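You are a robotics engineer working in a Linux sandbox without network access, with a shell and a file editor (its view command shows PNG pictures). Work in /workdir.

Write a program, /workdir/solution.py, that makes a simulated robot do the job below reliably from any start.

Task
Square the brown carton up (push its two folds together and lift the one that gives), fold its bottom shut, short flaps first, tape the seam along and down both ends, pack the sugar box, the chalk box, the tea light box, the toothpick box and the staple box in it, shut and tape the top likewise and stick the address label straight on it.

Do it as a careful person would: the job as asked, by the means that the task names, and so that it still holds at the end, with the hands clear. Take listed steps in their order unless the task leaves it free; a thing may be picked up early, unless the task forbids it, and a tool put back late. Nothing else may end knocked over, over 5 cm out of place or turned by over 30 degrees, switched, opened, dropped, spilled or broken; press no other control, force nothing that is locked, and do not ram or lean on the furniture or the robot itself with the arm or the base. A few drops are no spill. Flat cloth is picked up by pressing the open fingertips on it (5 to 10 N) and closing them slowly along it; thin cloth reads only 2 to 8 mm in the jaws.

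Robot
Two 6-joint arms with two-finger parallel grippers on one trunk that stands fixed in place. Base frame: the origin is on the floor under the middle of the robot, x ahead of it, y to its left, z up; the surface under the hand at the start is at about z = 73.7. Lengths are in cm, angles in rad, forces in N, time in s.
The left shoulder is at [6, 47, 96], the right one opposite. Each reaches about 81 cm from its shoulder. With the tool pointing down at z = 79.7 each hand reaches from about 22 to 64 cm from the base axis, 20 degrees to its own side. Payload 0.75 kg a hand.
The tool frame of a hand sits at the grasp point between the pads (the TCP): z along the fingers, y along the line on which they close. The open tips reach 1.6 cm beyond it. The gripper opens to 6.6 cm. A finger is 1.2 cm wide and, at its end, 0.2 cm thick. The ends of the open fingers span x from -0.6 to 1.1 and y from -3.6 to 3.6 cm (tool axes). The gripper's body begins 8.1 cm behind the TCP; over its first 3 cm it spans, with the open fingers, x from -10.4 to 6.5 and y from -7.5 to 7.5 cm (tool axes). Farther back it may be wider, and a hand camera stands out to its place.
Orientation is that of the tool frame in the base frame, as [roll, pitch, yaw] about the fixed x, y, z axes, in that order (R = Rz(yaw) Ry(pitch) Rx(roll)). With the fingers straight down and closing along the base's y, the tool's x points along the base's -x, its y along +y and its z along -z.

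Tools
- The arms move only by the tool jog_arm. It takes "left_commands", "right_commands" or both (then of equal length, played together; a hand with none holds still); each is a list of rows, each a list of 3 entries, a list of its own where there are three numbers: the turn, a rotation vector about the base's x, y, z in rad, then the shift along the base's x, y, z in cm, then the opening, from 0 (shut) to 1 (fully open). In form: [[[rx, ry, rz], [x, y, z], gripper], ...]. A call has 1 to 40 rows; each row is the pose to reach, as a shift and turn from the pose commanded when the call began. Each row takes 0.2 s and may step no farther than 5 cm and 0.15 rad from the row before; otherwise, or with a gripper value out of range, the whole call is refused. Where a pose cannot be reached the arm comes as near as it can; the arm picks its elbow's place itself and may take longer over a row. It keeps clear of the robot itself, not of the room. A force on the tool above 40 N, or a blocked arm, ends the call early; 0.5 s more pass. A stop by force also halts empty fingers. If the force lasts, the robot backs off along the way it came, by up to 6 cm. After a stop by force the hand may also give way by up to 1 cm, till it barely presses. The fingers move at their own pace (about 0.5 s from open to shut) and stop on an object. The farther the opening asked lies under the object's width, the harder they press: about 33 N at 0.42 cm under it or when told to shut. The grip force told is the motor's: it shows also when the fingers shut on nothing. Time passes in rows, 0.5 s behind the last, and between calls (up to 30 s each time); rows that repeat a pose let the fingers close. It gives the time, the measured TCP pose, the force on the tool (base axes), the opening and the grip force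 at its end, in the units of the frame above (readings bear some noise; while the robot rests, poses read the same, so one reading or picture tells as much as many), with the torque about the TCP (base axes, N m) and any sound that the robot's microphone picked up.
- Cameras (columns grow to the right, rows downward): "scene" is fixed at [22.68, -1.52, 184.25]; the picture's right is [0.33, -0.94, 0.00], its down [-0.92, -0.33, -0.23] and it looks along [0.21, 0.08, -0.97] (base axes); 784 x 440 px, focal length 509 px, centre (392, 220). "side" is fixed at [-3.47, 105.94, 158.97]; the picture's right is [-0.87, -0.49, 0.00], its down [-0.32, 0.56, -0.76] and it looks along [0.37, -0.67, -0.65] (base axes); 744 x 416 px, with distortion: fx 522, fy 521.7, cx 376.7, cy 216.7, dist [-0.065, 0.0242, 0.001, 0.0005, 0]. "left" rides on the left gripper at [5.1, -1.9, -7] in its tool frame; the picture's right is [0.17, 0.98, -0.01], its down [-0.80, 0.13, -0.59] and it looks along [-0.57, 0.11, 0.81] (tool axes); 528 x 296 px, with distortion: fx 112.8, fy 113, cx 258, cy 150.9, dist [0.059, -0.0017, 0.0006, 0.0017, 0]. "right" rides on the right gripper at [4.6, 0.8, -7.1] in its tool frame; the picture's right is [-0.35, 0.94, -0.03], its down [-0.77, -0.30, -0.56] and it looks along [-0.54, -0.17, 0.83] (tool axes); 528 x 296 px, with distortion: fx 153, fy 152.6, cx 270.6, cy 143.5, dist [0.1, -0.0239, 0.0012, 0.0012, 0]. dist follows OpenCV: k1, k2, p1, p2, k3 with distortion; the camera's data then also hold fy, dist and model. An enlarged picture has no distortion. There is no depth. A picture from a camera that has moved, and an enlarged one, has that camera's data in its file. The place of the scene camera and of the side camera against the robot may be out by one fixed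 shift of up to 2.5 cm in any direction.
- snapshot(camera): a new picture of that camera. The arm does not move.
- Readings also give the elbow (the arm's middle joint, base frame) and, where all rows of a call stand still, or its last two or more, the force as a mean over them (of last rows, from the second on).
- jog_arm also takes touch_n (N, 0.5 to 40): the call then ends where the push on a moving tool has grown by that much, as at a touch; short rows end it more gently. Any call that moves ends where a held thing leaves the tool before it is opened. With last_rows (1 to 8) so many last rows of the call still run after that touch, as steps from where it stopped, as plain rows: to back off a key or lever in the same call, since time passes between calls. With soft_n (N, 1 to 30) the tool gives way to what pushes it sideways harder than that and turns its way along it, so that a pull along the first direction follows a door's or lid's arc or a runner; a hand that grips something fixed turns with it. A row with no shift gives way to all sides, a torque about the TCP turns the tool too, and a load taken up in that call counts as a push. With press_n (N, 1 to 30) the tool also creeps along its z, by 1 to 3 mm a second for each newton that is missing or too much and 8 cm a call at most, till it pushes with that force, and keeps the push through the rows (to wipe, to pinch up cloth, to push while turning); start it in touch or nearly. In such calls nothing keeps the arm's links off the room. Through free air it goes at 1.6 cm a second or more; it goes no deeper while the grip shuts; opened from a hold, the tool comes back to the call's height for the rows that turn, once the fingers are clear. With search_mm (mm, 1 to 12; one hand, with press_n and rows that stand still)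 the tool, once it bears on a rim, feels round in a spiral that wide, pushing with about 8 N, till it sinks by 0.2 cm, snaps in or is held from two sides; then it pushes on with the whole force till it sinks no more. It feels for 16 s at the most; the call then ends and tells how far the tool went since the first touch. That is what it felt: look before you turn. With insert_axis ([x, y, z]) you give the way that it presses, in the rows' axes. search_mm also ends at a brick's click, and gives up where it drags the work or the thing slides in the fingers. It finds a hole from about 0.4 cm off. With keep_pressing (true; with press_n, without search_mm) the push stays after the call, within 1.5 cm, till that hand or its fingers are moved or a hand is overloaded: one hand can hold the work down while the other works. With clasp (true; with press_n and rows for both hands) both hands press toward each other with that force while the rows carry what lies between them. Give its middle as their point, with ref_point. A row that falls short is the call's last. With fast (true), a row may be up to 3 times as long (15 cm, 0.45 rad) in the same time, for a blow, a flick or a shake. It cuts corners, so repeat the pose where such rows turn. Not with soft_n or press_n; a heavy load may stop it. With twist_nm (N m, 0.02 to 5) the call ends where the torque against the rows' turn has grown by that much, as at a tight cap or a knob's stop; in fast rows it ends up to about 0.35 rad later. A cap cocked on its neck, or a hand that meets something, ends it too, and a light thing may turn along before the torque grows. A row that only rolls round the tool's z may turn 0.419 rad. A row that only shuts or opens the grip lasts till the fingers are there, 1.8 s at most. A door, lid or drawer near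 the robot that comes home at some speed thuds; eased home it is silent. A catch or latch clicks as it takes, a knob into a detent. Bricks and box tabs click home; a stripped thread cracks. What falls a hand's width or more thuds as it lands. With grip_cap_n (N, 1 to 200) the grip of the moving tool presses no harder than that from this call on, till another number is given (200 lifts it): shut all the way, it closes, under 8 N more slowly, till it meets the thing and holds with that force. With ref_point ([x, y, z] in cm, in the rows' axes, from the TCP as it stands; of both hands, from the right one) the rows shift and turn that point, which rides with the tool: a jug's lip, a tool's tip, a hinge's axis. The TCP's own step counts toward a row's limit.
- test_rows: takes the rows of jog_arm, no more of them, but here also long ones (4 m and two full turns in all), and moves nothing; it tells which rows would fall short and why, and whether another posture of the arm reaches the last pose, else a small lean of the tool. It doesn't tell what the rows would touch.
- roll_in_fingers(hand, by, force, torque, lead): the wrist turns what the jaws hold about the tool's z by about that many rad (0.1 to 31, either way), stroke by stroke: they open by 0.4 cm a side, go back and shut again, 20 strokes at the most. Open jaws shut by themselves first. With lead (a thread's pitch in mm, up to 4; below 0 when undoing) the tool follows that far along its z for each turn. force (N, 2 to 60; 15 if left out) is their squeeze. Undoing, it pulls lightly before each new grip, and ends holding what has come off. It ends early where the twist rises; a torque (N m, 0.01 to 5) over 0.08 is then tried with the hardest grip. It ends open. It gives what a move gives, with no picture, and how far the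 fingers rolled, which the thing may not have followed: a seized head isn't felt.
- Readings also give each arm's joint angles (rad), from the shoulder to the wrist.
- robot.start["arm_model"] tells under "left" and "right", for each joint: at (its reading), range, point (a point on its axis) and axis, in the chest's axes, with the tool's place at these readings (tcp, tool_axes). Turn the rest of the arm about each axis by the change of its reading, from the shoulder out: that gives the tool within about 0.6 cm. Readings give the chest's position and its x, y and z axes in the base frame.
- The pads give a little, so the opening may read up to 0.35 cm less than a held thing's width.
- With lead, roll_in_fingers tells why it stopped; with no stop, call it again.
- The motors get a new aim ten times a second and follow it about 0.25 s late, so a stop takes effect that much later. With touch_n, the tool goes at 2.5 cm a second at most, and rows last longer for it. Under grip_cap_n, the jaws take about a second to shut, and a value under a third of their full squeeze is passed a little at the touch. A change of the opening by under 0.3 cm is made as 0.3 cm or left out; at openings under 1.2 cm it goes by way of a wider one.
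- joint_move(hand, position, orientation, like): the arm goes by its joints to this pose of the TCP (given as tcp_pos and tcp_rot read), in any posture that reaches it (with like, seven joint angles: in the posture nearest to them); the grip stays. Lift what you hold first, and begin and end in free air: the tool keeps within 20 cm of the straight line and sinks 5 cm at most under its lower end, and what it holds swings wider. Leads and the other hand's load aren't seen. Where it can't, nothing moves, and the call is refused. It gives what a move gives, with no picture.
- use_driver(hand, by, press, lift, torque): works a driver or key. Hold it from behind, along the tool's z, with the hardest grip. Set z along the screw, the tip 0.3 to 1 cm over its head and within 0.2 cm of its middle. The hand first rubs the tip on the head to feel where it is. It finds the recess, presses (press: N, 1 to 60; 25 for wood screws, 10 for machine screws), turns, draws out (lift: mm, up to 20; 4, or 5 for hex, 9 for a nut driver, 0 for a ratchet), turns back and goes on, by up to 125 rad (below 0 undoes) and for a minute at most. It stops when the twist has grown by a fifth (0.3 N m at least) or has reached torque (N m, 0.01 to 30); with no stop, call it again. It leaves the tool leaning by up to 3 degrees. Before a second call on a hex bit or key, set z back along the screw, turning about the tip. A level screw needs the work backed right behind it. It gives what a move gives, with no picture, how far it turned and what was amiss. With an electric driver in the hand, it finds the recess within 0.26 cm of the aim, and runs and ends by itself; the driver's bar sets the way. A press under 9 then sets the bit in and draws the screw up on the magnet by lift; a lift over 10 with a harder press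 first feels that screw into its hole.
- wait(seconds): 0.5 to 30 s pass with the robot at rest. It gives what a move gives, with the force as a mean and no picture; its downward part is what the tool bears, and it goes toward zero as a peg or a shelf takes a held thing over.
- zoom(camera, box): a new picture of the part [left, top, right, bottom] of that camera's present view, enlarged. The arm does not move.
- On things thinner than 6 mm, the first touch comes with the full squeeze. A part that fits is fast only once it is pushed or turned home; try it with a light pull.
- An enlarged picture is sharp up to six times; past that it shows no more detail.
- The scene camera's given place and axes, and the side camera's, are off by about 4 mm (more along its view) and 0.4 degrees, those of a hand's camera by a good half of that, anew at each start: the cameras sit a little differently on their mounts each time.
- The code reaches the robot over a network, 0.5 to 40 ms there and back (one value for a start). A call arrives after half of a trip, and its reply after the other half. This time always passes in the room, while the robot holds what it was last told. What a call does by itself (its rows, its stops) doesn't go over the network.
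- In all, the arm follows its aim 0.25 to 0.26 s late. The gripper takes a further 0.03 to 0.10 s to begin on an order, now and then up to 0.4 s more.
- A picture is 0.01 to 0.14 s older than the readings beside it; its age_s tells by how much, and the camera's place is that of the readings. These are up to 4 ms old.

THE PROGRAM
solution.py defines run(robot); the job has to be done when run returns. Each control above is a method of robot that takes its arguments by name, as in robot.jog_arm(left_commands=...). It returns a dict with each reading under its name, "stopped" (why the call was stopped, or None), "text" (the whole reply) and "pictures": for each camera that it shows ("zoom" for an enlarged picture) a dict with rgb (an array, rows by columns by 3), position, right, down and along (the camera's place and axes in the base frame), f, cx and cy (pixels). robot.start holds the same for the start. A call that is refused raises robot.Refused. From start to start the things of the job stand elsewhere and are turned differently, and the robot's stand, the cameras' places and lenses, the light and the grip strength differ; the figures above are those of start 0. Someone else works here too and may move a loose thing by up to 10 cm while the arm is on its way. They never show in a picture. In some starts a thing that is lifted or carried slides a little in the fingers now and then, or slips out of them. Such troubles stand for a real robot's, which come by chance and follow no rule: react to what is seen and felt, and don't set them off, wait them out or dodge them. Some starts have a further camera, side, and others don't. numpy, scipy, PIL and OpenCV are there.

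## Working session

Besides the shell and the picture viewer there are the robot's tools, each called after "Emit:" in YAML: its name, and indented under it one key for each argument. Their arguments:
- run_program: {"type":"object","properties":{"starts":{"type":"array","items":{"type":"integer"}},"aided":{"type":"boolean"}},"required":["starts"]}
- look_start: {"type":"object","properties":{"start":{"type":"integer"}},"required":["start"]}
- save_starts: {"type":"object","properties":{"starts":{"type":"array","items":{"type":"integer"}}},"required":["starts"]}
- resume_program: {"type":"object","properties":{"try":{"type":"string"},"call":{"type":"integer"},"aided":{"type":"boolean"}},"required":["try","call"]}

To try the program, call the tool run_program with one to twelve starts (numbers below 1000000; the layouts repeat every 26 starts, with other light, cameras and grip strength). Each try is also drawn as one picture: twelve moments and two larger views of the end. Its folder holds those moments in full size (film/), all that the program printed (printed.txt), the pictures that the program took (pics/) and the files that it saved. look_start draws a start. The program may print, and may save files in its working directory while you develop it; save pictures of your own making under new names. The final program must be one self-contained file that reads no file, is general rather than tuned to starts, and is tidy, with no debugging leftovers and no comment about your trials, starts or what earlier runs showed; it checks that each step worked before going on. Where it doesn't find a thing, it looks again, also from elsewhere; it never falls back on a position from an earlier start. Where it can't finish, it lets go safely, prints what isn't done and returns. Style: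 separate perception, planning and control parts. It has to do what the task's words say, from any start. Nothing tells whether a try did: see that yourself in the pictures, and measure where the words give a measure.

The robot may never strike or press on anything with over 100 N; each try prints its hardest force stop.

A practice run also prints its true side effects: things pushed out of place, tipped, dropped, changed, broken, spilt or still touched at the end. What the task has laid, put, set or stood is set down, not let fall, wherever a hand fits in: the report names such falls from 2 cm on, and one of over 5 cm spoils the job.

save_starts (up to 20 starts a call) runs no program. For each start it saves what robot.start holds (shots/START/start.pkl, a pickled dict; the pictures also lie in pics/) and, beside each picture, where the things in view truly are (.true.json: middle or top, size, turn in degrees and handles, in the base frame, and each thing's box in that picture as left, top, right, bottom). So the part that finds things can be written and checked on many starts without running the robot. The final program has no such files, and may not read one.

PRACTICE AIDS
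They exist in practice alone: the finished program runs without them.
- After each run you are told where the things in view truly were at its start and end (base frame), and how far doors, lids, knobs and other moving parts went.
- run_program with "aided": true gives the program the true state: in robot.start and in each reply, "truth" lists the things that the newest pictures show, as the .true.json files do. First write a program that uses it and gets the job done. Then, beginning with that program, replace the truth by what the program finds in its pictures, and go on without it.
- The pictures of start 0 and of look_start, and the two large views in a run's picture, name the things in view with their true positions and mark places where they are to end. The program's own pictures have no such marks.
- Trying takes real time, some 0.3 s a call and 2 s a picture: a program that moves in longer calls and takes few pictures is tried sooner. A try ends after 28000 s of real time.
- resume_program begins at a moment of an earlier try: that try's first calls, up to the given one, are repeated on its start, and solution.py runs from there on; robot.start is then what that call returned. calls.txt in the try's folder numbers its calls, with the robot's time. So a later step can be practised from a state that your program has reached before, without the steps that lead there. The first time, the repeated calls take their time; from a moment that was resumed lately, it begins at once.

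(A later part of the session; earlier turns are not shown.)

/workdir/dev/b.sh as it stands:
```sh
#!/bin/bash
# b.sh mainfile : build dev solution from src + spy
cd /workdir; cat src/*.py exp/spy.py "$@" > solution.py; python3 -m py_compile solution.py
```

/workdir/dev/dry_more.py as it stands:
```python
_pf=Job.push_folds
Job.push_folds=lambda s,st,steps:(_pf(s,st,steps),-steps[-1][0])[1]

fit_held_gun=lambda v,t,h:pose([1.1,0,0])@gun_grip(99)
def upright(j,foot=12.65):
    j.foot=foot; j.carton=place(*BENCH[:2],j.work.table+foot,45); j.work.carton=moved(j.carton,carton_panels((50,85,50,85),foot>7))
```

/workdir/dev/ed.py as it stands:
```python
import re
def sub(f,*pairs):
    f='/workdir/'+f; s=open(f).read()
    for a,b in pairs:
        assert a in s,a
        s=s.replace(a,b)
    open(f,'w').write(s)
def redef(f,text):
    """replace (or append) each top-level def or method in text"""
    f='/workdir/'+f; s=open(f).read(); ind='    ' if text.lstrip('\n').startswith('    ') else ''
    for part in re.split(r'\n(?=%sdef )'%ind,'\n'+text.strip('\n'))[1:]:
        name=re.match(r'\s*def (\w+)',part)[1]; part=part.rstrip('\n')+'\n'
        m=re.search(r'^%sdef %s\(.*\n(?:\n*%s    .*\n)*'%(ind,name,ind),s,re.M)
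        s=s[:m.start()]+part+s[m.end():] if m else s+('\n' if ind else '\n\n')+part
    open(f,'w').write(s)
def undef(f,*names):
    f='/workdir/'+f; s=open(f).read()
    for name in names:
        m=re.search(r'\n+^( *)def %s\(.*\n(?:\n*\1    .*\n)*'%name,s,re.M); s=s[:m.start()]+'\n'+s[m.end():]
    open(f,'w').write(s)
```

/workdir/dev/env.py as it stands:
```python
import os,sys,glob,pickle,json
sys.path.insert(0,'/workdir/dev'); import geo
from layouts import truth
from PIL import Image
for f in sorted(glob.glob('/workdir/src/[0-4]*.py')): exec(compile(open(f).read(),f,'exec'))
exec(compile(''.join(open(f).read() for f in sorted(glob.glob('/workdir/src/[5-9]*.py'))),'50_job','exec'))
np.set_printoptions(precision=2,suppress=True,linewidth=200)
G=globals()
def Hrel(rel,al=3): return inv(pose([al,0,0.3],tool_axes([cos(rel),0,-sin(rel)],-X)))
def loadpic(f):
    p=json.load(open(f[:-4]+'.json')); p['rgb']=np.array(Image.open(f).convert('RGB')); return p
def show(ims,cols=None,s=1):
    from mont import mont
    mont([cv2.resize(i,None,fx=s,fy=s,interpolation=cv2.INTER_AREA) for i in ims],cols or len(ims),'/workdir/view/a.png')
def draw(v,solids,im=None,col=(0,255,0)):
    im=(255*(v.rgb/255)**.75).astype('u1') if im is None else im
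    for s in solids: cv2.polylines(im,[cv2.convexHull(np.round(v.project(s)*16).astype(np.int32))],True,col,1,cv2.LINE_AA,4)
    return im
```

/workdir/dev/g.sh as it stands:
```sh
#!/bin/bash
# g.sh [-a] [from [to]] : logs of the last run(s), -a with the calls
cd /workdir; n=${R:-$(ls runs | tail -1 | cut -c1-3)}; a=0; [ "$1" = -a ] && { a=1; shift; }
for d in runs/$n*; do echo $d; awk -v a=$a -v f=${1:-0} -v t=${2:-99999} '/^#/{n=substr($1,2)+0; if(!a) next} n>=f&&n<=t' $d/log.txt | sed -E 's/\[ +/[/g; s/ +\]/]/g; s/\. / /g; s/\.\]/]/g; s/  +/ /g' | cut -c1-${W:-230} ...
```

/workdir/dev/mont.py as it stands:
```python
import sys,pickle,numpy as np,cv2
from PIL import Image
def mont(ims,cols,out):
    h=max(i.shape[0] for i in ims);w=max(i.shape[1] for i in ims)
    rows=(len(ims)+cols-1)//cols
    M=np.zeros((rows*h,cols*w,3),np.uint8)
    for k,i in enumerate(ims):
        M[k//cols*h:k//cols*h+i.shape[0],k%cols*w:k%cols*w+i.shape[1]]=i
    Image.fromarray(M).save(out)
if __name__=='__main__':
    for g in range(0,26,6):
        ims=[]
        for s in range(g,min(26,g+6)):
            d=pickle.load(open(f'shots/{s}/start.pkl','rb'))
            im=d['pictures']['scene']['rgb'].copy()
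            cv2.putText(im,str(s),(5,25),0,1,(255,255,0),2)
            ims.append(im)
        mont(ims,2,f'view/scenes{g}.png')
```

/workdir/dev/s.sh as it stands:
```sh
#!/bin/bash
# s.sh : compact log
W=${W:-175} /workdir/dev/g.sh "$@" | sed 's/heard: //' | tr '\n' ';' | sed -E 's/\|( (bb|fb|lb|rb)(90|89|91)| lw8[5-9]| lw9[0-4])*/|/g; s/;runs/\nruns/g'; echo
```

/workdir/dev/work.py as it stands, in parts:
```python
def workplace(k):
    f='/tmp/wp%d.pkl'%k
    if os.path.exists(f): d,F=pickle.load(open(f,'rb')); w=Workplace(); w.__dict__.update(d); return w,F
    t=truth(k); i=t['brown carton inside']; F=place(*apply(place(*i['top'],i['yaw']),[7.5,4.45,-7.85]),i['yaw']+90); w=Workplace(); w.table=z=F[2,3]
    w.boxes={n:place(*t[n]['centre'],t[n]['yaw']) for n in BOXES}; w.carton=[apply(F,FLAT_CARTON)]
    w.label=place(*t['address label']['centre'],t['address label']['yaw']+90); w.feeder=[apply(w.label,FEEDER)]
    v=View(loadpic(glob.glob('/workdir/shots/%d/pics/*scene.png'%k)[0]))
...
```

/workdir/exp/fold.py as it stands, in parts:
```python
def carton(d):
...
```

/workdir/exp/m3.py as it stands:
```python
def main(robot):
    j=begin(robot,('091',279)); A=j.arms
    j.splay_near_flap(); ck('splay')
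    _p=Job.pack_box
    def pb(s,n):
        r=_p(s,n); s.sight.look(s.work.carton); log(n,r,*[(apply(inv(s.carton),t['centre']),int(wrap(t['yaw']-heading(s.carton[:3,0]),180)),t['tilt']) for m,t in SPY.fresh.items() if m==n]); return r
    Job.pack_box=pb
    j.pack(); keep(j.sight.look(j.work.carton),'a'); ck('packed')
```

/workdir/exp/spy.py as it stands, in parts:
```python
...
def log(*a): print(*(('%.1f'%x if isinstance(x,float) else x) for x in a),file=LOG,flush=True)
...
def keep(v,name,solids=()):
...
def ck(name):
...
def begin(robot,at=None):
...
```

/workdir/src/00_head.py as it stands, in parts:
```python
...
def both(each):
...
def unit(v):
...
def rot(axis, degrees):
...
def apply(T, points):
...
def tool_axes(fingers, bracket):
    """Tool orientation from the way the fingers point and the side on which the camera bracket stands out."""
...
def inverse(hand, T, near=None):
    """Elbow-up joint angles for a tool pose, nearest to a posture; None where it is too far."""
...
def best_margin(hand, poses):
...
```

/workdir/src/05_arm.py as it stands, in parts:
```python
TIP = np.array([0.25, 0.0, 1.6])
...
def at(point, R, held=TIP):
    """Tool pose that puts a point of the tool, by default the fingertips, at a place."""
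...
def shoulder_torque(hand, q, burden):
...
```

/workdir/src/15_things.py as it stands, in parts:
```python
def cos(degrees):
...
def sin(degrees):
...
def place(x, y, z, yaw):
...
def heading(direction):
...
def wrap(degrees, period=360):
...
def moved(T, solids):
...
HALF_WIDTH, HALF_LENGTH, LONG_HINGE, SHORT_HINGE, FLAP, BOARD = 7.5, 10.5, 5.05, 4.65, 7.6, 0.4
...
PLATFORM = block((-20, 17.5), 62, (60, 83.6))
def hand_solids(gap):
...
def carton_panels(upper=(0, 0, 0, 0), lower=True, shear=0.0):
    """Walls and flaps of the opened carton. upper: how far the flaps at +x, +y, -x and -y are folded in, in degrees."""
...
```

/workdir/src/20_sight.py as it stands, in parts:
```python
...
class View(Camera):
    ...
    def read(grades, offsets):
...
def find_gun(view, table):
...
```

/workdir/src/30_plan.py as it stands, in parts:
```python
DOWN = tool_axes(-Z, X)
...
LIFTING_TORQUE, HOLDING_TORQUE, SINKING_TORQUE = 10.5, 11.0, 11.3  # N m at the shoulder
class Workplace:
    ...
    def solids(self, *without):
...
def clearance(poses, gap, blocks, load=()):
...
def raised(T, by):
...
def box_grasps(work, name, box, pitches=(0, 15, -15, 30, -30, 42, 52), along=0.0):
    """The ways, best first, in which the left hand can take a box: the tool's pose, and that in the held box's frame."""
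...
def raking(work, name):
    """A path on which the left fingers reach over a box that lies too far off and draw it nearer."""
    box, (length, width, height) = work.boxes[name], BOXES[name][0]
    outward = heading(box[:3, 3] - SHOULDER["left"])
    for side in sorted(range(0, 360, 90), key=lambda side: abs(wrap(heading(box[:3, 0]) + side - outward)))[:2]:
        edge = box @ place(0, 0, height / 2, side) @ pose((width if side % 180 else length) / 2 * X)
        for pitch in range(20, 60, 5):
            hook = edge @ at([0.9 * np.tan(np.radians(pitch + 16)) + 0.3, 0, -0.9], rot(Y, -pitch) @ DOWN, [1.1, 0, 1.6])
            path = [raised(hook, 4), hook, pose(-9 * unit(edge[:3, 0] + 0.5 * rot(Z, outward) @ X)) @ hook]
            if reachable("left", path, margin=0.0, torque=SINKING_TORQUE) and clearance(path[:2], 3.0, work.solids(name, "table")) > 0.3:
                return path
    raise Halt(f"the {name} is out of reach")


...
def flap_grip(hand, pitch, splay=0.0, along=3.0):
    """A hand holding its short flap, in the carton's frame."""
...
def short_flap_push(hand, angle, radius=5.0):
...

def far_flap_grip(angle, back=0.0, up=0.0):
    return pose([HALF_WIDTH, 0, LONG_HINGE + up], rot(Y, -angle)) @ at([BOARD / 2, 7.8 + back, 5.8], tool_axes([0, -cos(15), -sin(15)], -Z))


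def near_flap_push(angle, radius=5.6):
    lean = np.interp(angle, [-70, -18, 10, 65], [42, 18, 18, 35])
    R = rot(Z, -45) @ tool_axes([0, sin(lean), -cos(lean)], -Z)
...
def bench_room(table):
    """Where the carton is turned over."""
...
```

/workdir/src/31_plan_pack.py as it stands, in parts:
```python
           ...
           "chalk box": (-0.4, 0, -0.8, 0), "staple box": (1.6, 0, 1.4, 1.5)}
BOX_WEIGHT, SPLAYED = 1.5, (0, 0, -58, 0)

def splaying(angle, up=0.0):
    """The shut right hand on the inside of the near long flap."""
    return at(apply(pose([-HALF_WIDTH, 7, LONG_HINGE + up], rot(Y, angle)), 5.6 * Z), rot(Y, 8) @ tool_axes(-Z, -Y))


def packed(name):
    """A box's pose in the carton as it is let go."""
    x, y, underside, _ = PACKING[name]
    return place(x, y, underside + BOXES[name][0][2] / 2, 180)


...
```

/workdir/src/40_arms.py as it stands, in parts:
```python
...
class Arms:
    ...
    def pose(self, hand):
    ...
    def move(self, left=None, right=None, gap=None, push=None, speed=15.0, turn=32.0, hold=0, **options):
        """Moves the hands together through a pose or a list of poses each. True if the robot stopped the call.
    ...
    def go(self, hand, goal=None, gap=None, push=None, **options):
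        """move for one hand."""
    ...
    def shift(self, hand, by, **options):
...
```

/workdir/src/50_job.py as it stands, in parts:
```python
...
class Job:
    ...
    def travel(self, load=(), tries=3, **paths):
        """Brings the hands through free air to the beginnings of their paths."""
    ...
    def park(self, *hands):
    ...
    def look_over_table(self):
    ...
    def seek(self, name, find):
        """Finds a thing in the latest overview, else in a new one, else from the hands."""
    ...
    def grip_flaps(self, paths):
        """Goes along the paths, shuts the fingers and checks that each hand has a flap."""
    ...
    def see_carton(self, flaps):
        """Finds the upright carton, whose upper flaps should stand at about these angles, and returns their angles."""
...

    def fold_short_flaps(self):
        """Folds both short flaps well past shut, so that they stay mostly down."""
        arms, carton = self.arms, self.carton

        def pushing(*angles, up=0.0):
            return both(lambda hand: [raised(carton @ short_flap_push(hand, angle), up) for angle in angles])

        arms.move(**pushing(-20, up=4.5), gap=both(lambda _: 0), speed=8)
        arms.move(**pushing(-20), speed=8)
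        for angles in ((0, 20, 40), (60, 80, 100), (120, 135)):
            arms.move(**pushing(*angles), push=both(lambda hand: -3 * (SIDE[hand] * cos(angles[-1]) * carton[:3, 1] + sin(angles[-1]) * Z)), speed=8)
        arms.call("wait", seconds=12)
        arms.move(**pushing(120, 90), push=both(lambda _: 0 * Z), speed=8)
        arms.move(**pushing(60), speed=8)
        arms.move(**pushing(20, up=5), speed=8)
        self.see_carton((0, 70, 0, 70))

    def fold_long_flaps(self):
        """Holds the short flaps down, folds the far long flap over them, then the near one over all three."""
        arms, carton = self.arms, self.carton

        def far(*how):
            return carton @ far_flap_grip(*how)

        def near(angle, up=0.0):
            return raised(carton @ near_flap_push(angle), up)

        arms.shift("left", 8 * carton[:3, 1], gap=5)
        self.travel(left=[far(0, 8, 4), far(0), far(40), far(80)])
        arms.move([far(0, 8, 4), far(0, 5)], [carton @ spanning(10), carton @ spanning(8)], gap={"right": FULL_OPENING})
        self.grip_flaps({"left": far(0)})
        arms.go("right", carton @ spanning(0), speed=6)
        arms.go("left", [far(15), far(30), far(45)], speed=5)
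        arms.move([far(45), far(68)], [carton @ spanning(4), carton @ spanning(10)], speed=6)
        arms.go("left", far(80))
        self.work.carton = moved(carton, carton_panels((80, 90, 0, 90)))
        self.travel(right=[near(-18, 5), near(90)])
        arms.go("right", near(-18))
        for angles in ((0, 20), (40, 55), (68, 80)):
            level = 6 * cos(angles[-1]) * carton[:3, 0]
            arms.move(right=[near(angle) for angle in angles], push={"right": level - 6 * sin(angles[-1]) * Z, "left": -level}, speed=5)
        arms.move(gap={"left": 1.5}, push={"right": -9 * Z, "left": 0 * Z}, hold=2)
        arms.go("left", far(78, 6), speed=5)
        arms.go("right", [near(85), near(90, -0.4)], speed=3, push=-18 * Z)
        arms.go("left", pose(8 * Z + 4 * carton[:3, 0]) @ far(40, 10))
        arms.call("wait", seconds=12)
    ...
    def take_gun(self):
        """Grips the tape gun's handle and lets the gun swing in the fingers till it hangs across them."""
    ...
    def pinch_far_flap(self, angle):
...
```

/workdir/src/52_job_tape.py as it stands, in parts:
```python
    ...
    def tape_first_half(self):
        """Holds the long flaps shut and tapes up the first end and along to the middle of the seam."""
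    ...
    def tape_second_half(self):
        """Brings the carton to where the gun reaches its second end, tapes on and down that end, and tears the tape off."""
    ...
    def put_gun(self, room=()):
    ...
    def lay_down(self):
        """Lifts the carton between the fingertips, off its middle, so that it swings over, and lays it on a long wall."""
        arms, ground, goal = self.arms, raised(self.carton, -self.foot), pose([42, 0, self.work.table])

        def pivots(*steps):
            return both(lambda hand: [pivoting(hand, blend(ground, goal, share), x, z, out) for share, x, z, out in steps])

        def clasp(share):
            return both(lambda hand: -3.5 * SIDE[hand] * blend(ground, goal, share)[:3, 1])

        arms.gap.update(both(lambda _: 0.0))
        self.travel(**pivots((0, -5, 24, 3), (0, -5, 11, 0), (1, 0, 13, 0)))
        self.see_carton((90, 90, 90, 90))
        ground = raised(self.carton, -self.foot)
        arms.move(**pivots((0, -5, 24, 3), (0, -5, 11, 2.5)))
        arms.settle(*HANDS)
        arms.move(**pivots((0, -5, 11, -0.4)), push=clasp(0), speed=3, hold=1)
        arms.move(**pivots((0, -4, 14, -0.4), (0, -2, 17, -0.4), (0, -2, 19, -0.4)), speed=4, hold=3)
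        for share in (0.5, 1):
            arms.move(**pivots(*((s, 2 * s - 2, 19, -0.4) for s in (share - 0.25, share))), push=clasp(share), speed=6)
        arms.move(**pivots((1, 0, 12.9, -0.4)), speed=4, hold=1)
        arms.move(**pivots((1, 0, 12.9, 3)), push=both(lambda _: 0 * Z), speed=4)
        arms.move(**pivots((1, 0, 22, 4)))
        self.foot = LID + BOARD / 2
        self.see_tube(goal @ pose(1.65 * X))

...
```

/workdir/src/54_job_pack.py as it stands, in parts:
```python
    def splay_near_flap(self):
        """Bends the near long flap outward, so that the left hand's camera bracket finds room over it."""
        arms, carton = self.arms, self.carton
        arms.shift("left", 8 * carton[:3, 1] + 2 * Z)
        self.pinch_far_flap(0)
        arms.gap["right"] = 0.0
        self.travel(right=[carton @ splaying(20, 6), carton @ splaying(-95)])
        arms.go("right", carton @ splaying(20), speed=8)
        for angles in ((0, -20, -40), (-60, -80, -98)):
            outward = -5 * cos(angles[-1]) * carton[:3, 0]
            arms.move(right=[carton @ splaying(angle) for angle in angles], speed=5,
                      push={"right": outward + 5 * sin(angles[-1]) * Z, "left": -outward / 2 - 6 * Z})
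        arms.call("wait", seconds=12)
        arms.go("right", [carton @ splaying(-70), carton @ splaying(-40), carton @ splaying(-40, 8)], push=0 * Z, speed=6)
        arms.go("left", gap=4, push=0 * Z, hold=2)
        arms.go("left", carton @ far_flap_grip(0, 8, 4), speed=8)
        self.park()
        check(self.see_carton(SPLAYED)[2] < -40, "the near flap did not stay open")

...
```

```bash
cd /workdir && cat > /tmp/t.py <<'E'
exec(open('/workdir/dev/env.py').read()); exec(open('/workdir/dev/work.py').read())
for k in range(26):
    w,F=workplace(k)
    o=[]
    for n,T in w.boxes.items():
        if next(box_grasps(w,n,T),None) is None:
            try:
                p=raking(w,n); o.append((n[:5],T[:2,3].round().tolist(),[round(float(shoulder_torque('left',inverse('left',P),(0,TIP))),1) for P in p],round(float(best_margin('left',p)),2)))
            except Halt as e: o.append((n[:5],T[:2,3].round().tolist(),'NO'))
    if o: print(k,o)
E
python3 /tmp/t.py; dev/b.sh exp/m3.py
```

```text
2 [('chalk', [68.0, 23.0], [10.5, 10.5, 9.1], 0.04)]
8 [('tooth', [67.0, 27.0], [10.3, 10.4, 8.9], 0.1)]
10 [('stapl', [67.0, 16.0], [10.5, 10.6, 9.1], 0.05)]
16 [('sugar', [67.0, 18.0], [10.6, 10.6, 9.2], 0.01)]
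18 [('chalk', [66.0, 15.0], [10.5, 10.6, 9.1], 0.02)]
21 [('chalk', [59.0, 3.0], 'NO')]
```

Emit:
resume_program:
  try: "091_start18"
  call: 279
  aided: true

```text
start 18: the program ran to its end; ended at 618 s after 5 calls; force stops 0; side effects: none; picture: runs/092_start18/film.png
truly, at the start (base frame, cm): brown carton middle [46.1, 15.1, 74.1], turned -104.0 degrees; sugar box middle [58.1, 31.8, 75.7], turned 43.0 degrees; brown carton inside top [41.8, 16.2, 81.8], turned -104.0 degrees; chalk box middle [65.6, 15.1, 75.0], turned 61.0 degrees; tea light box middle [50.9, 48.5, 75.6], turned -110.0 degrees; toothpick box middle [45.1, 36.9, 75.6], turned 15.0 degrees; staple box middle [64.5, 41.4, 75.2], turned -37.0 degrees; address label middle [41.4, -36.5, 81.4], turned -104.0 degrees; brown carton back bottom flap middle [33.9, 2.7, 75.0], turned to 0.0 degrees (shut 90.0, open 0.0); brown carton back wall middle [42.5, 0.5, 75.0], turned to 178.0 degrees (shut 90.0, open 0.0); red tape gun middle [38.6, -18.1, 76.8], turned 13.0 degrees; brown carton front bottom flap middle [37.5, 17.2, 74.1], turned to 0.0 degrees (shut 90.0, open 0.0); brown carton back top flap middle [51.1, -1.6, 75.0], turned to 0.0 degrees (shut 90.0, open 0.0); brown carton left bottom flap middle [38.6, 20.1, 74.7], turned to 0.0 degrees (shut 90.0, open 0.0); brown carton left wall middle [46.9, 18.0, 74.7], turned to 2.0 degrees (shut 90.0, open 0.0); brown carton front top flap middle [54.8, 12.9, 74.1], turned to 0.0 degrees (shut 90.0, open 0.0)
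truly, at the end (base frame, cm): brown carton middle [43.0, 3.5, 79.2], turned -50.0 degrees; sugar box middle [57.5, 57.1, 75.7], turned -19.0 degrees; brown carton inside top [37.1, -1.5, 74.7], turned -50.0 degrees; chalk box middle [65.6, 15.1, 75.0], turned 61.0 degrees; tea light box middle [50.9, 48.5, 75.6], turned -110.0 degrees; toothpick box middle [41.3, 36.7, 75.6], turned 74.0 degrees; staple box middle [64.5, 41.4, 75.2], turned -37.0 degrees; address label middle [41.4, -36.5, 81.4], turned -104.0 degrees; brown carton right top flap middle [44.2, -9.9, 87.7], turned to -0.8 degrees (shut 90.0, open 0.0); brown carton left top flap middle [30.5, 6.4, 87.7], turned to 1.5 degrees (shut 90.0, open 0.0); brown carton front top flap middle [43.0, 3.5, 88.0], turned to -0.2 degrees (shut 90.0, open 0.0); brown carton left wall middle [30.4, 6.5, 79.2], turned to 87.5 degrees (shut 90.0, open 0.0); brown carton back top flap middle [31.6, -6.9, 88.0], turned to 0.1 degrees (shut 90.0, open 0.0); brown carton right wall middle [44.1, -9.9, 79.2], turned to 87.5 degrees (shut 90.0, open 0.0); brown carton left bottom flap middle [33.0, 3.7, 74.5], turned to 89.9 degrees (shut 90.0, open 0.0); brown carton back wall middle [31.6, -6.9, 79.2], turned to 92.5 degrees (shut 90.0, open 0.0)
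truly, parts that move: brown carton back bottom flap turns from 90 (shut) to 0 (open) degrees: 0 at the start, 0 to 90.3 on the way, 90.3 at the end; brown carton back wall turns from 90 (shut) to 0 (open) degrees: 178 at the start, 92.5 to 178 on the way, 92.5 at the end; brown carton front bottom flap turns from 90 (shut) to 0 (open) degrees: 0 at the start, 0 to 90.3 on the way, 90.2 at the end; brown carton back top flap turns from 90 (shut) to 0 (open) degrees: 0 at the start, 0 to 1.6 on the way, 0.1 at the end; brown carton left bottom flap turns from 90 (shut) to 0 (open) degrees: 0 at the start, 0 to 90 on the way, 89.9 at the end; brown carton left wall turns from 90 (shut) to 0 (open) degrees: 2 at the start, 2 to 87.5 on the way, 87.5 at the end; brown carton front top flap turns from 90 (shut) to 0 (open) degrees: 0 at the start, -0.2 to 0 on the way, -0.2 at the end; brown carton left top flap turns from 90 (shut) to 0 (open) degrees: -0 at the start, -13.1 to 2 on the way, 1.5 at the end
```

```bash
cd /workdir && dev/s.sh
```

```text
runs/092_start18;FAIL [('splay_near_flap', 1783), ('pinch_far_flap', 1624), ('grip_flaps', 1512), ('check', 1263)] <run_path>.Halt: a flap was missed;
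```

```bash
cd /workdir && dev/g.sh -a; R=091 dev/g.sh -a 274 279; ls runs/092_start18/film
```

```text
runs/092_start18
#280 l [22.9 15 95.5] e [-0.4 0.1 0.1] F [2 -4 0] o 3.0 | lw88 rb90 C[41.2 5.8 79.2] -47 90
#281 l [32.5 17.4 96.1] e [2.2 0.2 1.8] F [3 -4 -3] o 5.0 | lw88 rb90 C[41.2 5.8 79.2] -47 90
#282 l [30.4 17.3 94.4] e [0.1 0.1 0.1] F [3 -4 -3] o 5.0 | lw88 rb90 C[41.2 5.8 79.2] -47 90
#283 l [35.7 11.5 90.5] e [-0.1 0.1 0.1] F [-2 4 4] o 5.0 | lb90 lt2 lw88 C[42.9 3.5 79.2] -50 90
#284 l [35.8 11.5 90.3] e [-0 0.1 -0] F [-1 2 0] o 0.0 | lb90 lw88 C[43 3.5 79.2] -50 90
FAIL [('splay_near_flap', 1783), ('pinch_far_flap', 1624), ('grip_flaps', 1512), ('check', 1263)] <run_path>.Halt: a flap was missed
runs/091_start18
#274 l [35.9 11.1 89.4] e [-0.1 -0 -0] F [4 -6 -1] o 3.5 r [35.9 -11.2 89.3] e [-0.1 -0.1 -0.1] F [4 5 -1] o 3.5 | lb90 lw87 rb90 C[42.4 0 79.2] -90 90
#275 l [36 11.1 89.4] e [-0 -0 -0] F [4 -7 0] o 0.2 r [35.7 -11 89.3] e [-0.3 0.1 -0.1] F [4 6 0] o 0.2 | lb90 lt-5 lw87 rb90 rt-5 C[42.2 0.1 79.2] -91 90
#276 l [29.1 9.1 89.8] e [0.2 0.1 0.2] F [1 -1 2] o 0.2 r [44.4 -6.5 89.5] e [-0.1 0.1 -0] F [0 0 1] o 0.2 | lb90 lt-5 lw88 rb90 rt-4 C[41.2 5.9 79.5] -46 90
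#277 l [28.8 9 89.7] e [-0 -0.1 0.1] F [1 -2 2] o 3.0 r [44.5 -6.7 89.5] e [-0 -0 -0.1] F [0 0 1] o 3.0 | lb90 lw88 rb90 C[41.1 5.9 79.2] -47 90
#278 l [28.9 9.1 93.4] e [0 0 0] F [0 0 -4] o 3.0 r [44.6 -6.8 93.4] e [0 -0.2 0] F [1 1 -3] o 3.0 | lb90 lw88 rb90 C[41.1 5.9 79.2] -47 90
 fit#279 [-0.4 0.3] -2 [1 0 0 2 8] err 0.1 0.2 -0 | lb90 lw88 rb90
CK stood2 279 t=603
00_440s.png
01_465s.png
02_465s.png
03_491s.png
04_517s.png
05_517s.png
06_550s.png
07_550s.png
08_583s.png
09_615s.png
10_615s.png
11_618s.png
```

```bash
cd /workdir && python3 - <<'E'
exec(open('dev/ed.py').read())
sub('src/31_plan_pack.py',('[-HALF_WIDTH, 7, LONG_HINGE + up]','[-HALF_WIDTH, 0, LONG_HINGE + up]'),
('def packed(','''def steadying(up=0.0):
    """The left hand holding the far long flap from above."""
    return pose([HALF_WIDTH, 0, LONG_HINGE + up], rot(Y, 8)) @ at([BOARD / 2, 0, 5.0], tool_axes([0, -cos(70), -sin(70)], -Y))


def packed('''))
sub('src/54_job_pack.py',('''        arms.shift("left", 8 * carton[:3, 1] + 2 * Z)
        self.pinch_far_flap(0)
        arms.gap["right"] = 0.0
        self.travel(right=[carton @ splaying(20, 6), carton @ splaying(-95)])
        arms.go("right", carton @ splaying(20), speed=8)
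''','''        arms.gap.update(left=4.0, right=0.0)
        self.travel(left=[carton @ steadying(6), carton @ steadying()], right=[carton @ splaying(20, 6), carton @ splaying(-95)])
        self.grip_flaps({"left": carton @ steadying()})
        arms.go("right", carton @ splaying(20), speed=8)
'''),('carton @ far_flap_grip(0, 8, 4), speed','carton @ steadying(6), speed'))
E
python3 dev/dry2.py 'upright(j,5.45);j.work.carton=moved(j.carton,carton_panels(lower=False));j.travel(**both(lambda h:[raised(j.carton@flap_grip(h,-15,5,1),4.5)]));j.splay_near_flap()' 18 8
cat > /tmp/t.py <<'E'
exec(open('/workdir/dev/env.py').read()); exec(open('/workdir/dev/work.py').read())
C=place(36,.5,79.4,45)
print(clearance([C@steadying()],0.,moved(C@splaying(20),hand_solids(0))[2:]),inverse('left',C@steadying()),inverse('left',C@flap_grip('left',-15,5,1)),inverse('right',C@splaying(20)),inverse('right',C@flap_grip('right',-15,5,1)))
w,F=workplace(21); _r=reachable
def reachable(h,p,**k):
    print([None if inverse(h,P) is None else round(float(shoulder_torque(h,inverse(h,P),(0,TIP))),1) for P in p],round(best_margin(h,p),2),round(clearance(p[:2],3.0,w.solids('chalk box','table')),1)); return False
print(w.boxes['chalk box'][:3,3],heading(w.boxes['chalk box'][:3,0]),F[:3,3],heading(F[:3,0]))
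try: raking(w,'chalk box')
except Halt: pass
E
python3 /tmp/t.py; dev/b.sh exp/m3.py
```

```text
18 11 calls 43s
8 11 calls 44s
-0.32978455401495954 [-0.79  0.47  1.46 -0.17  0.87  0.05] [-1.16  0.38  1.6   0.3   1.19 -2.07] [1.01 0.7  1.01 0.03 1.57 1.8 ] [ 0.77  0.59  1.26  0.1   1.04 -0.04]
[58.6  3.4 75. ] -129.0 [ 46.47 -19.5   73.85] -21.0
[None, None, 10.0] -inf 4.1
[None, None, 9.7] -inf 3.7
[None, None, 9.6] -inf 3.0
[None, None, 9.4] -inf 2.4
[10.7, 10.7, 9.2] -0.04 1.8
[10.5, 10.6, 9.1] -0.03 1.3
[10.4, 10.5, 9.0] -0.03 0.7
[10.4, 10.4, 9.0] -0.03 1.1
[None, None, None] -inf 1.0
[None, None, None] -inf 1.0
[None, None, None] -inf 1.1
[None, None, None] -inf 1.2
[None, None, None] -inf 1.1
[None, None, None] -inf 1.0
[None, None, None] -inf 0.8
[None, None, None] -inf 0.4
```

```bash
cd /workdir && python3 - <<'E'
exec(open('dev/ed.py').read())
sub('src/31_plan_pack.py',('5.6 * Z), rot(Y, 8) @ tool_axes(-Z, -Y))','5.6 * Z), tool_axes(-Z, -Y))'),('[HALF_WIDTH, 0, LONG_HINGE + up], rot(Y, 8)','[HALF_WIDTH, 1, LONG_HINGE + up], rot(Y, 12)'))
sub('src/54_job_pack.py',('''        arms.gap.update(left=4.0, right=0.0)
        self.travel(left=[carton @ steadying(6), carton @ steadying()], right=[carton @ splaying(20, 6), carton @ splaying(-95)])
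        self.grip_flaps({"left": carton @ steadying()})
        arms.go("right", carton @ splaying(20), speed=8)
''','''        arms.gap.update(left=5.0, right=0.0)
        self.travel(left=[carton @ steadying(6), carton @ steadying()])
        self.grip_flaps({"left": carton @ steadying()})
        self.travel(right=[carton @ splaying(15, 6), carton @ splaying(-95)])
        arms.go("right", carton @ splaying(15), speed=8)
'''))
sub('src/30_plan.py',('''    for side in sorted(range(0, 360, 90), key=lambda side: abs(wrap(heading(box[:3, 0]) + side - outward)))[:2]:
        edge = box @ place(0, 0, height / 2, side) @ pose((width if side % 180 else length) / 2 * X)
        for pitch in range(20, 60, 5):
            hook = edge @ at([0.9 * np.tan(np.radians(pitch + 16)) + 0.3, 0, -0.9], rot(Y, -pitch) @ DOWN, [1.1, 0, 1.6])
            path = [raised(hook, 4), hook, pose(-9 * unit(edge[:3, 0] + 0.5 * rot(Z, outward) @ X)) @ hook]
            if reachable("left", path, margin=0.0, torque=SINKING_TORQUE) and clearance(path[:2], 3.0, work.solids(name, "table")) > 0.3:
                return path
''','''    sides = sorted(range(0, 360, 90), key=lambda side: abs(wrap(heading(box[:3, 0]) + side - outward)))[:2]
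    for margin, side, pitch in product((0.03, 0.0, -0.06), sides, range(20, 60, 5)):
        edge = box @ place(0, 0, height / 2, side) @ pose((width if side % 180 else length) / 2 * X)
        hook = edge @ at([0.9 * np.tan(np.radians(pitch + 16)) + 0.3, 0, -0.9], rot(Y, -pitch) @ DOWN, [1.1, 0, 1.6])
        path = [raised(hook, 4), hook, pose(-9 * unit(edge[:3, 0] + 0.5 * rot(Z, outward) @ X)) @ hook]
        if reachable("left", path, margin=margin, torque=SINKING_TORQUE) and clearance(path[:2], 3.0, work.solids(name, "table")) > 0.3:
            return path
'''))
E
python3 dev/dry2.py 'upright(j,5.45);j.work.carton=moved(j.carton,carton_panels(lower=False));j.travel(**both(lambda h:[raised(j.carton@flap_grip(h,-15,5,1),4.5)]));j.splay_near_flap()' 18 8; dev/b.sh exp/m3.py
```

```text
18 12 calls 48s
8 12 calls 48s
```

Emit:
resume_program:
  try: "091_start18"
  call: 279
  aided: true

```text
start 18: the program ran to its end; ended at 902 s after 158 calls; force stops 0; side effects: none; picture: runs/093_start18/film.png
truly, at the start (base frame, cm): brown carton middle [46.1, 15.1, 74.1], turned -104.0 degrees; sugar box middle [58.1, 31.8, 75.7], turned 43.0 degrees; brown carton inside top [41.8, 16.2, 81.8], turned -104.0 degrees; chalk box middle [65.6, 15.1, 75.0], turned 61.0 degrees; tea light box middle [50.9, 48.5, 75.6], turned -110.0 degrees; toothpick box middle [45.1, 36.9, 75.6], turned 15.0 degrees; staple box middle [64.5, 41.4, 75.2], turned -37.0 degrees; address label middle [41.4, -36.5, 81.4], turned -104.0 degrees; brown carton back bottom flap middle [33.9, 2.7, 75.0], turned to 0.0 degrees (shut 90.0, open 0.0); brown carton back wall middle [42.5, 0.5, 75.0], turned to 178.0 degrees (shut 90.0, open 0.0); red tape gun middle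 [38.6, -18.1, 76.8], turned 13.0 degrees; brown carton front bottom flap middle [37.5, 17.2, 74.1], turned to 0.0 degrees (shut 90.0, open 0.0); brown carton back top flap middle [51.1, -1.6, 75.0], turned to 0.0 degrees (shut 90.0, open 0.0); brown carton left bottom flap middle [38.6, 20.1, 74.7], turned to 0.0 degrees (shut 90.0, open 0.0); brown carton left wall middle [46.9, 18.0, 74.7], turned to 2.0 degrees (shut 90.0, open 0.0); brown carton front top flap middle [54.8, 12.9, 74.1], turned to 0.0 degrees (shut 90.0, open 0.0)
truly, at the end (base frame, cm): brown carton middle [41.7, 4.9, 79.2], turned -46.0 degrees; sugar box middle [35.4, -1.4, 76.1], turned -137.0 degrees; brown carton inside top [36.2, -0.4, 74.7], turned -46.0 degrees; chalk box middle [35.6, -1.5, 79.0], turned 44.0 degrees; tea light box middle [39.7, -5.7, 76.3], turned 44.0 degrees; toothpick box middle [30.2, 4.6, 76.4], turned 46.0 degrees; staple box middle [37.4, 0.3, 81.4], turned -136.0 degrees; address label middle [41.4, -36.5, 81.4], turned -104.0 degrees
truly, parts that move: brown carton back bottom flap turns from 90 (shut) to 0 (open) degrees: 0 at the start, 0 to 90.2 on the way, 90.1 at the end; brown carton back wall turns from 90 (shut) to 0 (open) degrees: 178 at the start, 92.5 to 178 on the way, 92.6 at the end; brown carton front bottom flap turns from 90 (shut) to 0 (open) degrees: 0 at the start, 0 to 90.2 on the way, 90.1 at the end; brown carton back top flap turns from 90 (shut) to 0 (open) degrees: 0 at the start, -96.1 to 0.1 on the way, -56.4 at the end; brown carton left bottom flap turns from 90 (shut) to 0 (open) degrees: 0 at the start, 0 to 89.9 on the way, 89.8 at the end; brown carton left wall turns from 90 (shut) to 0 (open) degrees: 2 at the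 start, 2 to 87.5 on the way, 87.4 at the end; brown carton front top flap turns from 90 (shut) to 0 (open) degrees: 0 at the start, -12.6 to 0 on the way, -1.4 at the end; brown carton left top flap turns from 90 (shut) to 0 (open) degrees: -0.9 at the start, -0.9 to -0.9 on the way, -0.9 at the end
```

```bash
cd /workdir && dev/s.sh
```

```text
runs/093_start18; fit#292 [0 -0.2] 0 [3 -1 -2 -10 1] err 0.0 0.4 0 | ;CK splay 292 t=646; fit#299 [-0 -0] 0 [3 -1 -2 -15 1] err 0.0 0.4 0 | ;toothpick box True (array([-0.8, 7.6, -3.1]), 0, 0); fit#333 [0 0.4] -0 [3 -1 -2 -7 0] err 0.0 0.4 0 | ;tea light box True (array([-1.2, -7.3, -3.2]), 0, 0); fit#363 [-0.2 -1.5] 0 [3 -1 -2 -16 1] err 0.0 0.4 0 | ;sugar box True (array([-1.2, 0.1, -3.4]), 0, 0); fit#385 [-0 -0.1] 0 [3 17 -3 -15 1] err 0.0 0.4 0 | ; fit#398 [0 -0] -0 [3 17 -3 -14 1] err 0.0 0.4 0 | ;chalk box True (array([-1.1, 0 , -0.5]), 0, 0); fit#420 [0 0] -0 [3 17 -2 -9 1] err 0.0 0.4 0 | ;staple box True (array([1.4, 0.1, 1.9]), 0, 0);CK packed 437 t=902;
```

```bash
cd /workdir && python3 dev/v.py c=3 s=0.6 'v0437_a*' 'v0420_carton*' 'v0299_carton*'; sed -n '/^def find_box/,/^def find_flat/p;/^def card_sighting/,/^def fit_arm/p' src/20_sight.py
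```

```text
/workdir/runs/093_start18 3
def find_box(view, name, table, top):
    """The pose of a box on the part of the plan marked in top: a white panel in a frame of the box's colour."""
    (length, width, height), colour = BOXES[name]
    own, white = (view.plan(grades, table + height) * top for grades in (view.tinge[colour], view.colour["white"]))
    match, x, y, yaw = search([(own, rim(length / 2, width / 2, 0.5)), (white, [block(length / 2 - 0.8, width / 2 - 0.8, 0)]),
                               (1 - np.maximum(own, white), rim(length / 2 + 2, width / 2 + 2, 1))], range(0, 180, 10))
    return fit_box(view, name, place(x, y, table + height / 2, yaw)) if match > 0.42 else None


def fit_box(view, name, guess):
    own = view.tinge[BOXES[name][1]]
    grades, corners = 2 * own + 1.5 * view.colour["white"] + view.colour["dark"] - 1, box_corners(name)

    def T(x, y, yaw):
        return pose(guess[:3, 3] + [x, y, 0], rz(np.radians(yaw)) @ guess[:3, :3])

    found = T(*climb(lambda *p: view.total(grades, [apply(T(*p), corners)]), [0, 0, 0], [0.6, 0.6, 6]))
    return found if view.share(own, [apply(found, corners)]) > 0.08 and view.share(grades, [apply(found, corners)]) > 0.2 else None


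def find_flat_carton(view, table, depth=0.001):
def card_sighting(view, model):
    return view, view.colour["brown"], (1 - view.colour["brown"]) * ramp(view.light, 0.45, 0.65), model


def fit_flat_carton(view, guess, depth):
    """The flat carton's pose. Its size in the picture may tell its distance to be off by about depth."""
    ray = unit(guess[:3, 3] - view.position)

    def T(x, y, yaw, farther):
        return pose(farther * ray) @ guess @ place(x, y, 0, yaw)

    found, agreed = align([card_sighting(view, lambda *p: moved(T(*p), FLAT_LAYERS))], [3, 3, 8, depth])
    return T(*found) if agreed > 50 else None


def fit_carton(view, guess, shape, spread=()):
    """The pose of the opened carton near a guess, and the further numbers that its shape takes. None if it isn't there."""
    rest, grades = [0] * len(spread), (2 * view.colour["brown"] - view.colour["amber"] - 1) * view.open
    solids = shape(*rest)
    x, y, yaw = climb(lambda x, y, yaw: view.total(grades, moved(guess @ place(x, y, 0, yaw), solids)), [0, 0, 0], [3, 3, 8], 1)
    guess = guess @ place(x, y, 0, yaw)
    sighting = card_sighting(view, lambda x, y, yaw, *more: moved(guess @ place(x, y, 0, yaw), shape(*more)))
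    (x, y, yaw, *more), agreed = align([sighting], [2, 2, 6, *spread])
    found = guess @ place(x, y, 0, yaw)
    return (found, more) if agreed > 25 and view.total(grades - 0.6 * view.open, moved(found, shape(*more))) > 0 else None


def fit_arm(hand, looks, flat):
```

View /workdir/view/a.png

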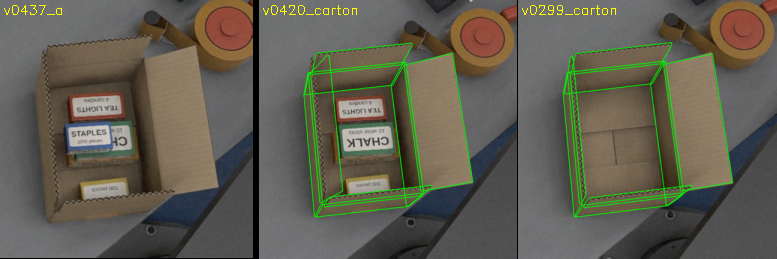

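```bash
cd /workdir && python3 - <<'E'
exec(open('dev/ed.py').read())
redef('src/30_plan.py','''
def spanning(x, up):
    """The open right hand with a fingertip on each short flap."""
    return at([x, 0.95, 3.3 + up], rot(Y, np.interp(up, [3, 8], [0, -15])) @ rot(X, 16) @ DOWN)
def near_flap_push(angle):
    lean, radius = np.interp(angle, [-70, -18, 10, 65], [42, 18, 18, 35]), np.interp(angle, [-76, -56], [9.5, 5.6])
    R = rot(Z, -45) @ tool_axes([0, sin(lean), -cos(lean)], -Z)
    return at(apply(pose([-HALF_WIDTH, 8.5, LONG_HINGE], rot(Y, angle)), [-BOARD / 2, 0, radius]), R, [-0.6, -3.3 * np.sign(R[0, 1]), 1.6])
''')
undef('src/50_job.py','pinch_far_flap')
sub('src/50_job.py',('''        arms.move(**pushing(-20, up=4.5), gap=both(lambda _: 0), speed=8)
''','''        arms.gap.update(both(lambda _: 0.0))
        self.travel(**pushing(-20, 135, up=4.5))
'''),('def fold_short_flaps(self):','def fold_short_flaps(self, splay):'),('self.see_carton((0, 70, 0, 70))','self.see_carton((0, 70, -splay, 70))'),
('def fold_long_flaps(self):','def fold_long_flaps(self, splay):'),
('''        arms.shift("left", 8 * carton[:3, 1], gap=5)
''','''        def span(up):
            return carton @ spanning(-3.8 if splay else -0.8, up)

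        arms.shift("left", 8 * carton[:3, 1], gap=5)
'''),
('arms.move([far(0, 8, 4), far(0, 5)], [carton @ spanning(10), carton @ spanning(8)]','arms.move([far(0, 8, 4), far(0, 5, 1.5)], [span(10), span(8)]'),
('carton @ spanning(0)','span(0)'),('[carton @ spanning(4), carton @ spanning(10)]','[span(4), span(10)]'),
('carton_panels((80, 90, 0, 90))','carton_panels((80, 90, -splay, 90))'),
('''[near(-18, 5), near(90)])
        arms.go("right", near(-18))''','''[near(-18 - splay, 5), near(0), near(90)])
        arms.go("right", [near(angle) for angle in np.linspace(-18 - splay, -18, 1 + splay // 18)], speed=8)'''))
sub('src/31_plan_pack.py',('BOX_WEIGHT, SPLAYED = 1.5, (0, 0, -58, 0)','BOX_WEIGHT, SPLAY = 1.5, 58'))
sub('src/54_job_pack.py',('SPLAYED','(0, 0, -SPLAY, 0)'))
E
cat > exp/m3.py <<'E'
def main(robot):
    j=begin(robot,('093',437)); A=j.arms
    log(j.gun_home[:3,3],heading(j.gun_home[:3,0]),j.work.gun[:3,3],heading(j.work.gun[:3,0]))
    j.look_over_table(); j.see_carton((0,0,-SPLAY,0))
    j.fold_short_flaps(SPLAY); j.fold_long_flaps(SPLAY); ck('folded')
    j.look_over_table(); j.work.gun=j.seek('gun',lambda v:find_gun(v,j.work.table))
    j.take_gun(); j.tape_first_half(); ck('half'); j.tape_second_half(); ck('taped'); j.put_gun(bench_room(j.work.table)); j.park(); keep(j.look_over_table(),'a'); ck('put')
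E
python3 dev/dry2.py 'upright(j,5.45);j.work.boxes={};j.work.carton=moved(j.carton,carton_panels((0,0,-58,0),lower=False));j.fold_short_flaps(58);j.fold_long_flaps(58)' 18 8; dev/b.sh exp/m3.py
```

```text
18 30 calls 97s fold_long_flaps/l/hit=-1.8
8 30 calls 96s fold_long_flaps/l/hit=-1.8
```

```bash
cd /workdir && cat > /tmp/t.py <<'E'
exec(open('/workdir/dev/env.py').read())
C=place(35.5,.5,73+5.45,45)
for n,T in dict(a=pose(8*Y+5*Z)@short_flap_push('left',20),b=far_flap_grip(0,8,4),c=far_flap_grip(0,5,1.5),c2=far_flap_grip(0,4,2.5),d=far_flap_grip(0),e=far_flap_grip(20),f=far_flap_grip(45),g=far_flap_grip(80),h=far_flap_grip(78,6),i=pose([4,0,8])@far_flap_grip(40,10),n=near_flap_push(-76),n1=near_flap_push(-58),n2=near_flap_push(-38),n3=near_flap_push(0),n4=near_flap_push(90)).items(): print(n,round(clearance([C@T],5,[PLATFORM]),1),end='; ')
E
python3 /tmp/t.py
```

```text
a 8.8; b 2.3; c 0.8; c2 1.9; d 3.5; e 3.7; f 2.1; g -1.5; h -2.3; i 5.8; n 2.1; n1 4.6; n2 6.3; n3 9.0; n4 9.5; 
```

```bash
cd /workdir && python3 - <<'E'
exec(open('dev/ed.py').read())
redef('src/30_plan.py','''
def far_flap_grip(angle, back=0.0, up=0.0):
    """The left hand holding the far long flap by its end. As the flap comes down, the wrist stays over the platform."""
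    corner = pose([BOARD / 2, 7.8, 5.8], rot(Z, np.interp(angle, [30, 75], [0, -12])))
    return pose([HALF_WIDTH, 0, LONG_HINGE + up], rot(Y, -angle)) @ corner @ at(back * Y, tool_axes([0, -cos(15), -sin(15)], -Z))
''')
sub('src/50_job.py',('far(0, 5, 1.5)','far(0, 4.5, 2.5)'))
E
python3 /tmp/t.py; python3 dev/dry2.py 'upright(j,5.45);j.work.boxes={};j.work.carton=moved(j.carton,carton_panels((0,0,-58,0),lower=False));j.fold_short_flaps(58);j.fold_long_flaps(58)' 18 8; dev/b.sh exp/m3.py
```

```text
a 8.8; b 2.3; c 0.8; c2 1.9; d 3.5; e 3.7; f 2.3; g 1.4; h -1.7; i 6.7; n 2.1; n1 4.6; n2 6.3; n3 9.0; n4 9.5; 18 30 calls 97s fold_long_flaps/l/hit=-0.3
8 30 calls 97s fold_long_flaps/l/hit=-0.9
```

Emit:
resume_program:
  try: "093_start18"
  call: 437
  aided: true

```text
start 18: the program ran to its end; ended at 976 s after 35 calls; force stops 0; side effects: branch carton back top is still touched; branch carton front top is still touched; picture: runs/094_start18/film.png
truly, at the start (base frame, cm): brown carton middle [46.1, 15.1, 74.1], turned -104.0 degrees; sugar box middle [58.1, 31.8, 75.7], turned 43.0 degrees; brown carton inside top [41.8, 16.2, 81.8], turned -104.0 degrees; chalk box middle [65.6, 15.1, 75.0], turned 61.0 degrees; tea light box middle [50.9, 48.5, 75.6], turned -110.0 degrees; toothpick box middle [45.1, 36.9, 75.6], turned 15.0 degrees; staple box middle [64.5, 41.4, 75.2], turned -37.0 degrees; address label middle [41.4, -36.5, 81.4], turned -104.0 degrees; brown carton back bottom flap middle [33.9, 2.7, 75.0], turned to 0.0 degrees (shut 90.0, open 0.0); brown carton back wall middle [42.5, 0.5, 75.0], turned to 178.0 degrees (shut 90.0, open 0.0); red tape gun middle [38.6, -18.1, 76.8], turned 13.0 degrees; brown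 carton front bottom flap middle [37.5, 17.2, 74.1], turned to 0.0 degrees (shut 90.0, open 0.0); brown carton back top flap middle [51.1, -1.6, 75.0], turned to 0.0 degrees (shut 90.0, open 0.0); brown carton left bottom flap middle [38.6, 20.1, 74.7], turned to 0.0 degrees (shut 90.0, open 0.0); brown carton left wall middle [46.9, 18.0, 74.7], turned to 2.0 degrees (shut 90.0, open 0.0); brown carton front top flap middle [54.8, 12.9, 74.1], turned to 0.0 degrees (shut 90.0, open 0.0)
truly, at the end (base frame, cm): brown carton middle [41.1, 4.6, 79.2], turned -51.0 degrees; sugar box middle [34.5, -1.5, 76.2], turned -143.0 degrees; brown carton inside top [35.2, -0.3, 74.7], turned -51.0 degrees; chalk box middle [34.6, -1.3, 79.1], turned 39.0 degrees; tea light box middle [38.5, -6.4, 76.3], turned 39.0 degrees; toothpick box middle [29.7, 4.7, 76.3], turned 40.0 degrees; staple box middle [36.7, -0.1, 81.6], turned -140.0 degrees; address label middle [41.4, -36.5, 81.4], turned -104.0 degrees; brown carton left top flap middle [31.1, 4.9, 83.9], turned to 89.2 degrees (shut 90.0, open 0.0); brown carton front top flap middle [38.3, 2.3, 85.5], turned to 70.8 degrees (shut 90.0, open 0.0); brown carton back top flap middle [32.5, -3.3, 85.3], turned to 73.6 degrees (shut 90.0, open 0.0); brown carton left wall middle [28.6, 7.7, 79.2], turned to 87.4 degrees (shut 90.0, open 0.0); brown carton back wall middle [29.7, -5.7, 79.2], turned to 92.6 degrees (shut 90.0, open 0.0); brown carton right top flap middle [39.6, -5.9, 83.9], turned to 89.3 degrees (shut 90.0, open 0.0); brown carton left bottom flap middle [31.1, 4.9, 74.5], turned to 89.7 degrees (shut 90.0, open 0.0); brown carton front bottom flap middle [38.2, 2.2, 74.1], turned to 90.0 degrees (shut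 90.0, open 0.0)
truly, parts that move: brown carton back bottom flap turns from 90 (shut) to 0 (open) degrees: 0 at the start, 0 to 90.2 on the way, 90 at the end; brown carton back wall turns from 90 (shut) to 0 (open) degrees: 178 at the start, 92.5 to 178 on the way, 92.6 at the end; brown carton front bottom flap turns from 90 (shut) to 0 (open) degrees: 0 at the start, 0 to 90.2 on the way, 90 at the end; brown carton back top flap turns from 90 (shut) to 0 (open) degrees: 0 at the start, -96.1 to 76.9 on the way, 73.6 at the end; brown carton left bottom flap turns from 90 (shut) to 0 (open) degrees: 0 at the start, 0 to 89.9 on the way, 89.7 at the end; brown carton left wall turns from 90 (shut) to 0 (open) degrees: 2 at the start, 2 to 87.5 on the way, 87.4 at the end; brown carton front top flap turns from 90 (shut) to 0 (open) degrees: 0 at the start, -12.6 to 77.2 on the way, 70.8 at the end; brown carton left top flap turns from 90 (shut) to 0 (open) degrees: -0.9 at the start, -0.9 to 133 on the way, 89.2 at the end
```

```bash
cd /workdir && dev/s.sh
```

```text
runs/094_start18;[30 -21.8 76.9] 13.6 [27.7 -41 76.9] 61.6; fit#444 [0.2 0.8] 0 [3 -6 -2 -10 1] err 0.0 0.4 0 | ; fit#454 [-0.1 -0] 0 [2 -2 -6 1 7] err 0.1 0.3 -0 | bt-56 lt80 lw87 rb90 rt79; !471 left hand out of reach, approached as far as the arm can: row 5 (row 5: the arm would meet the robot's body; short by 0.6 cm and 0.0 rad) [-1.33, 0.43, 2.42, 2.28, 1.12,;FAIL [('fold_long_flaps', 1595), ('go', 1234), ('move', 1207), ('play', 1228)] <run_path>.FellShort: an arm fell short of its pose;
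```

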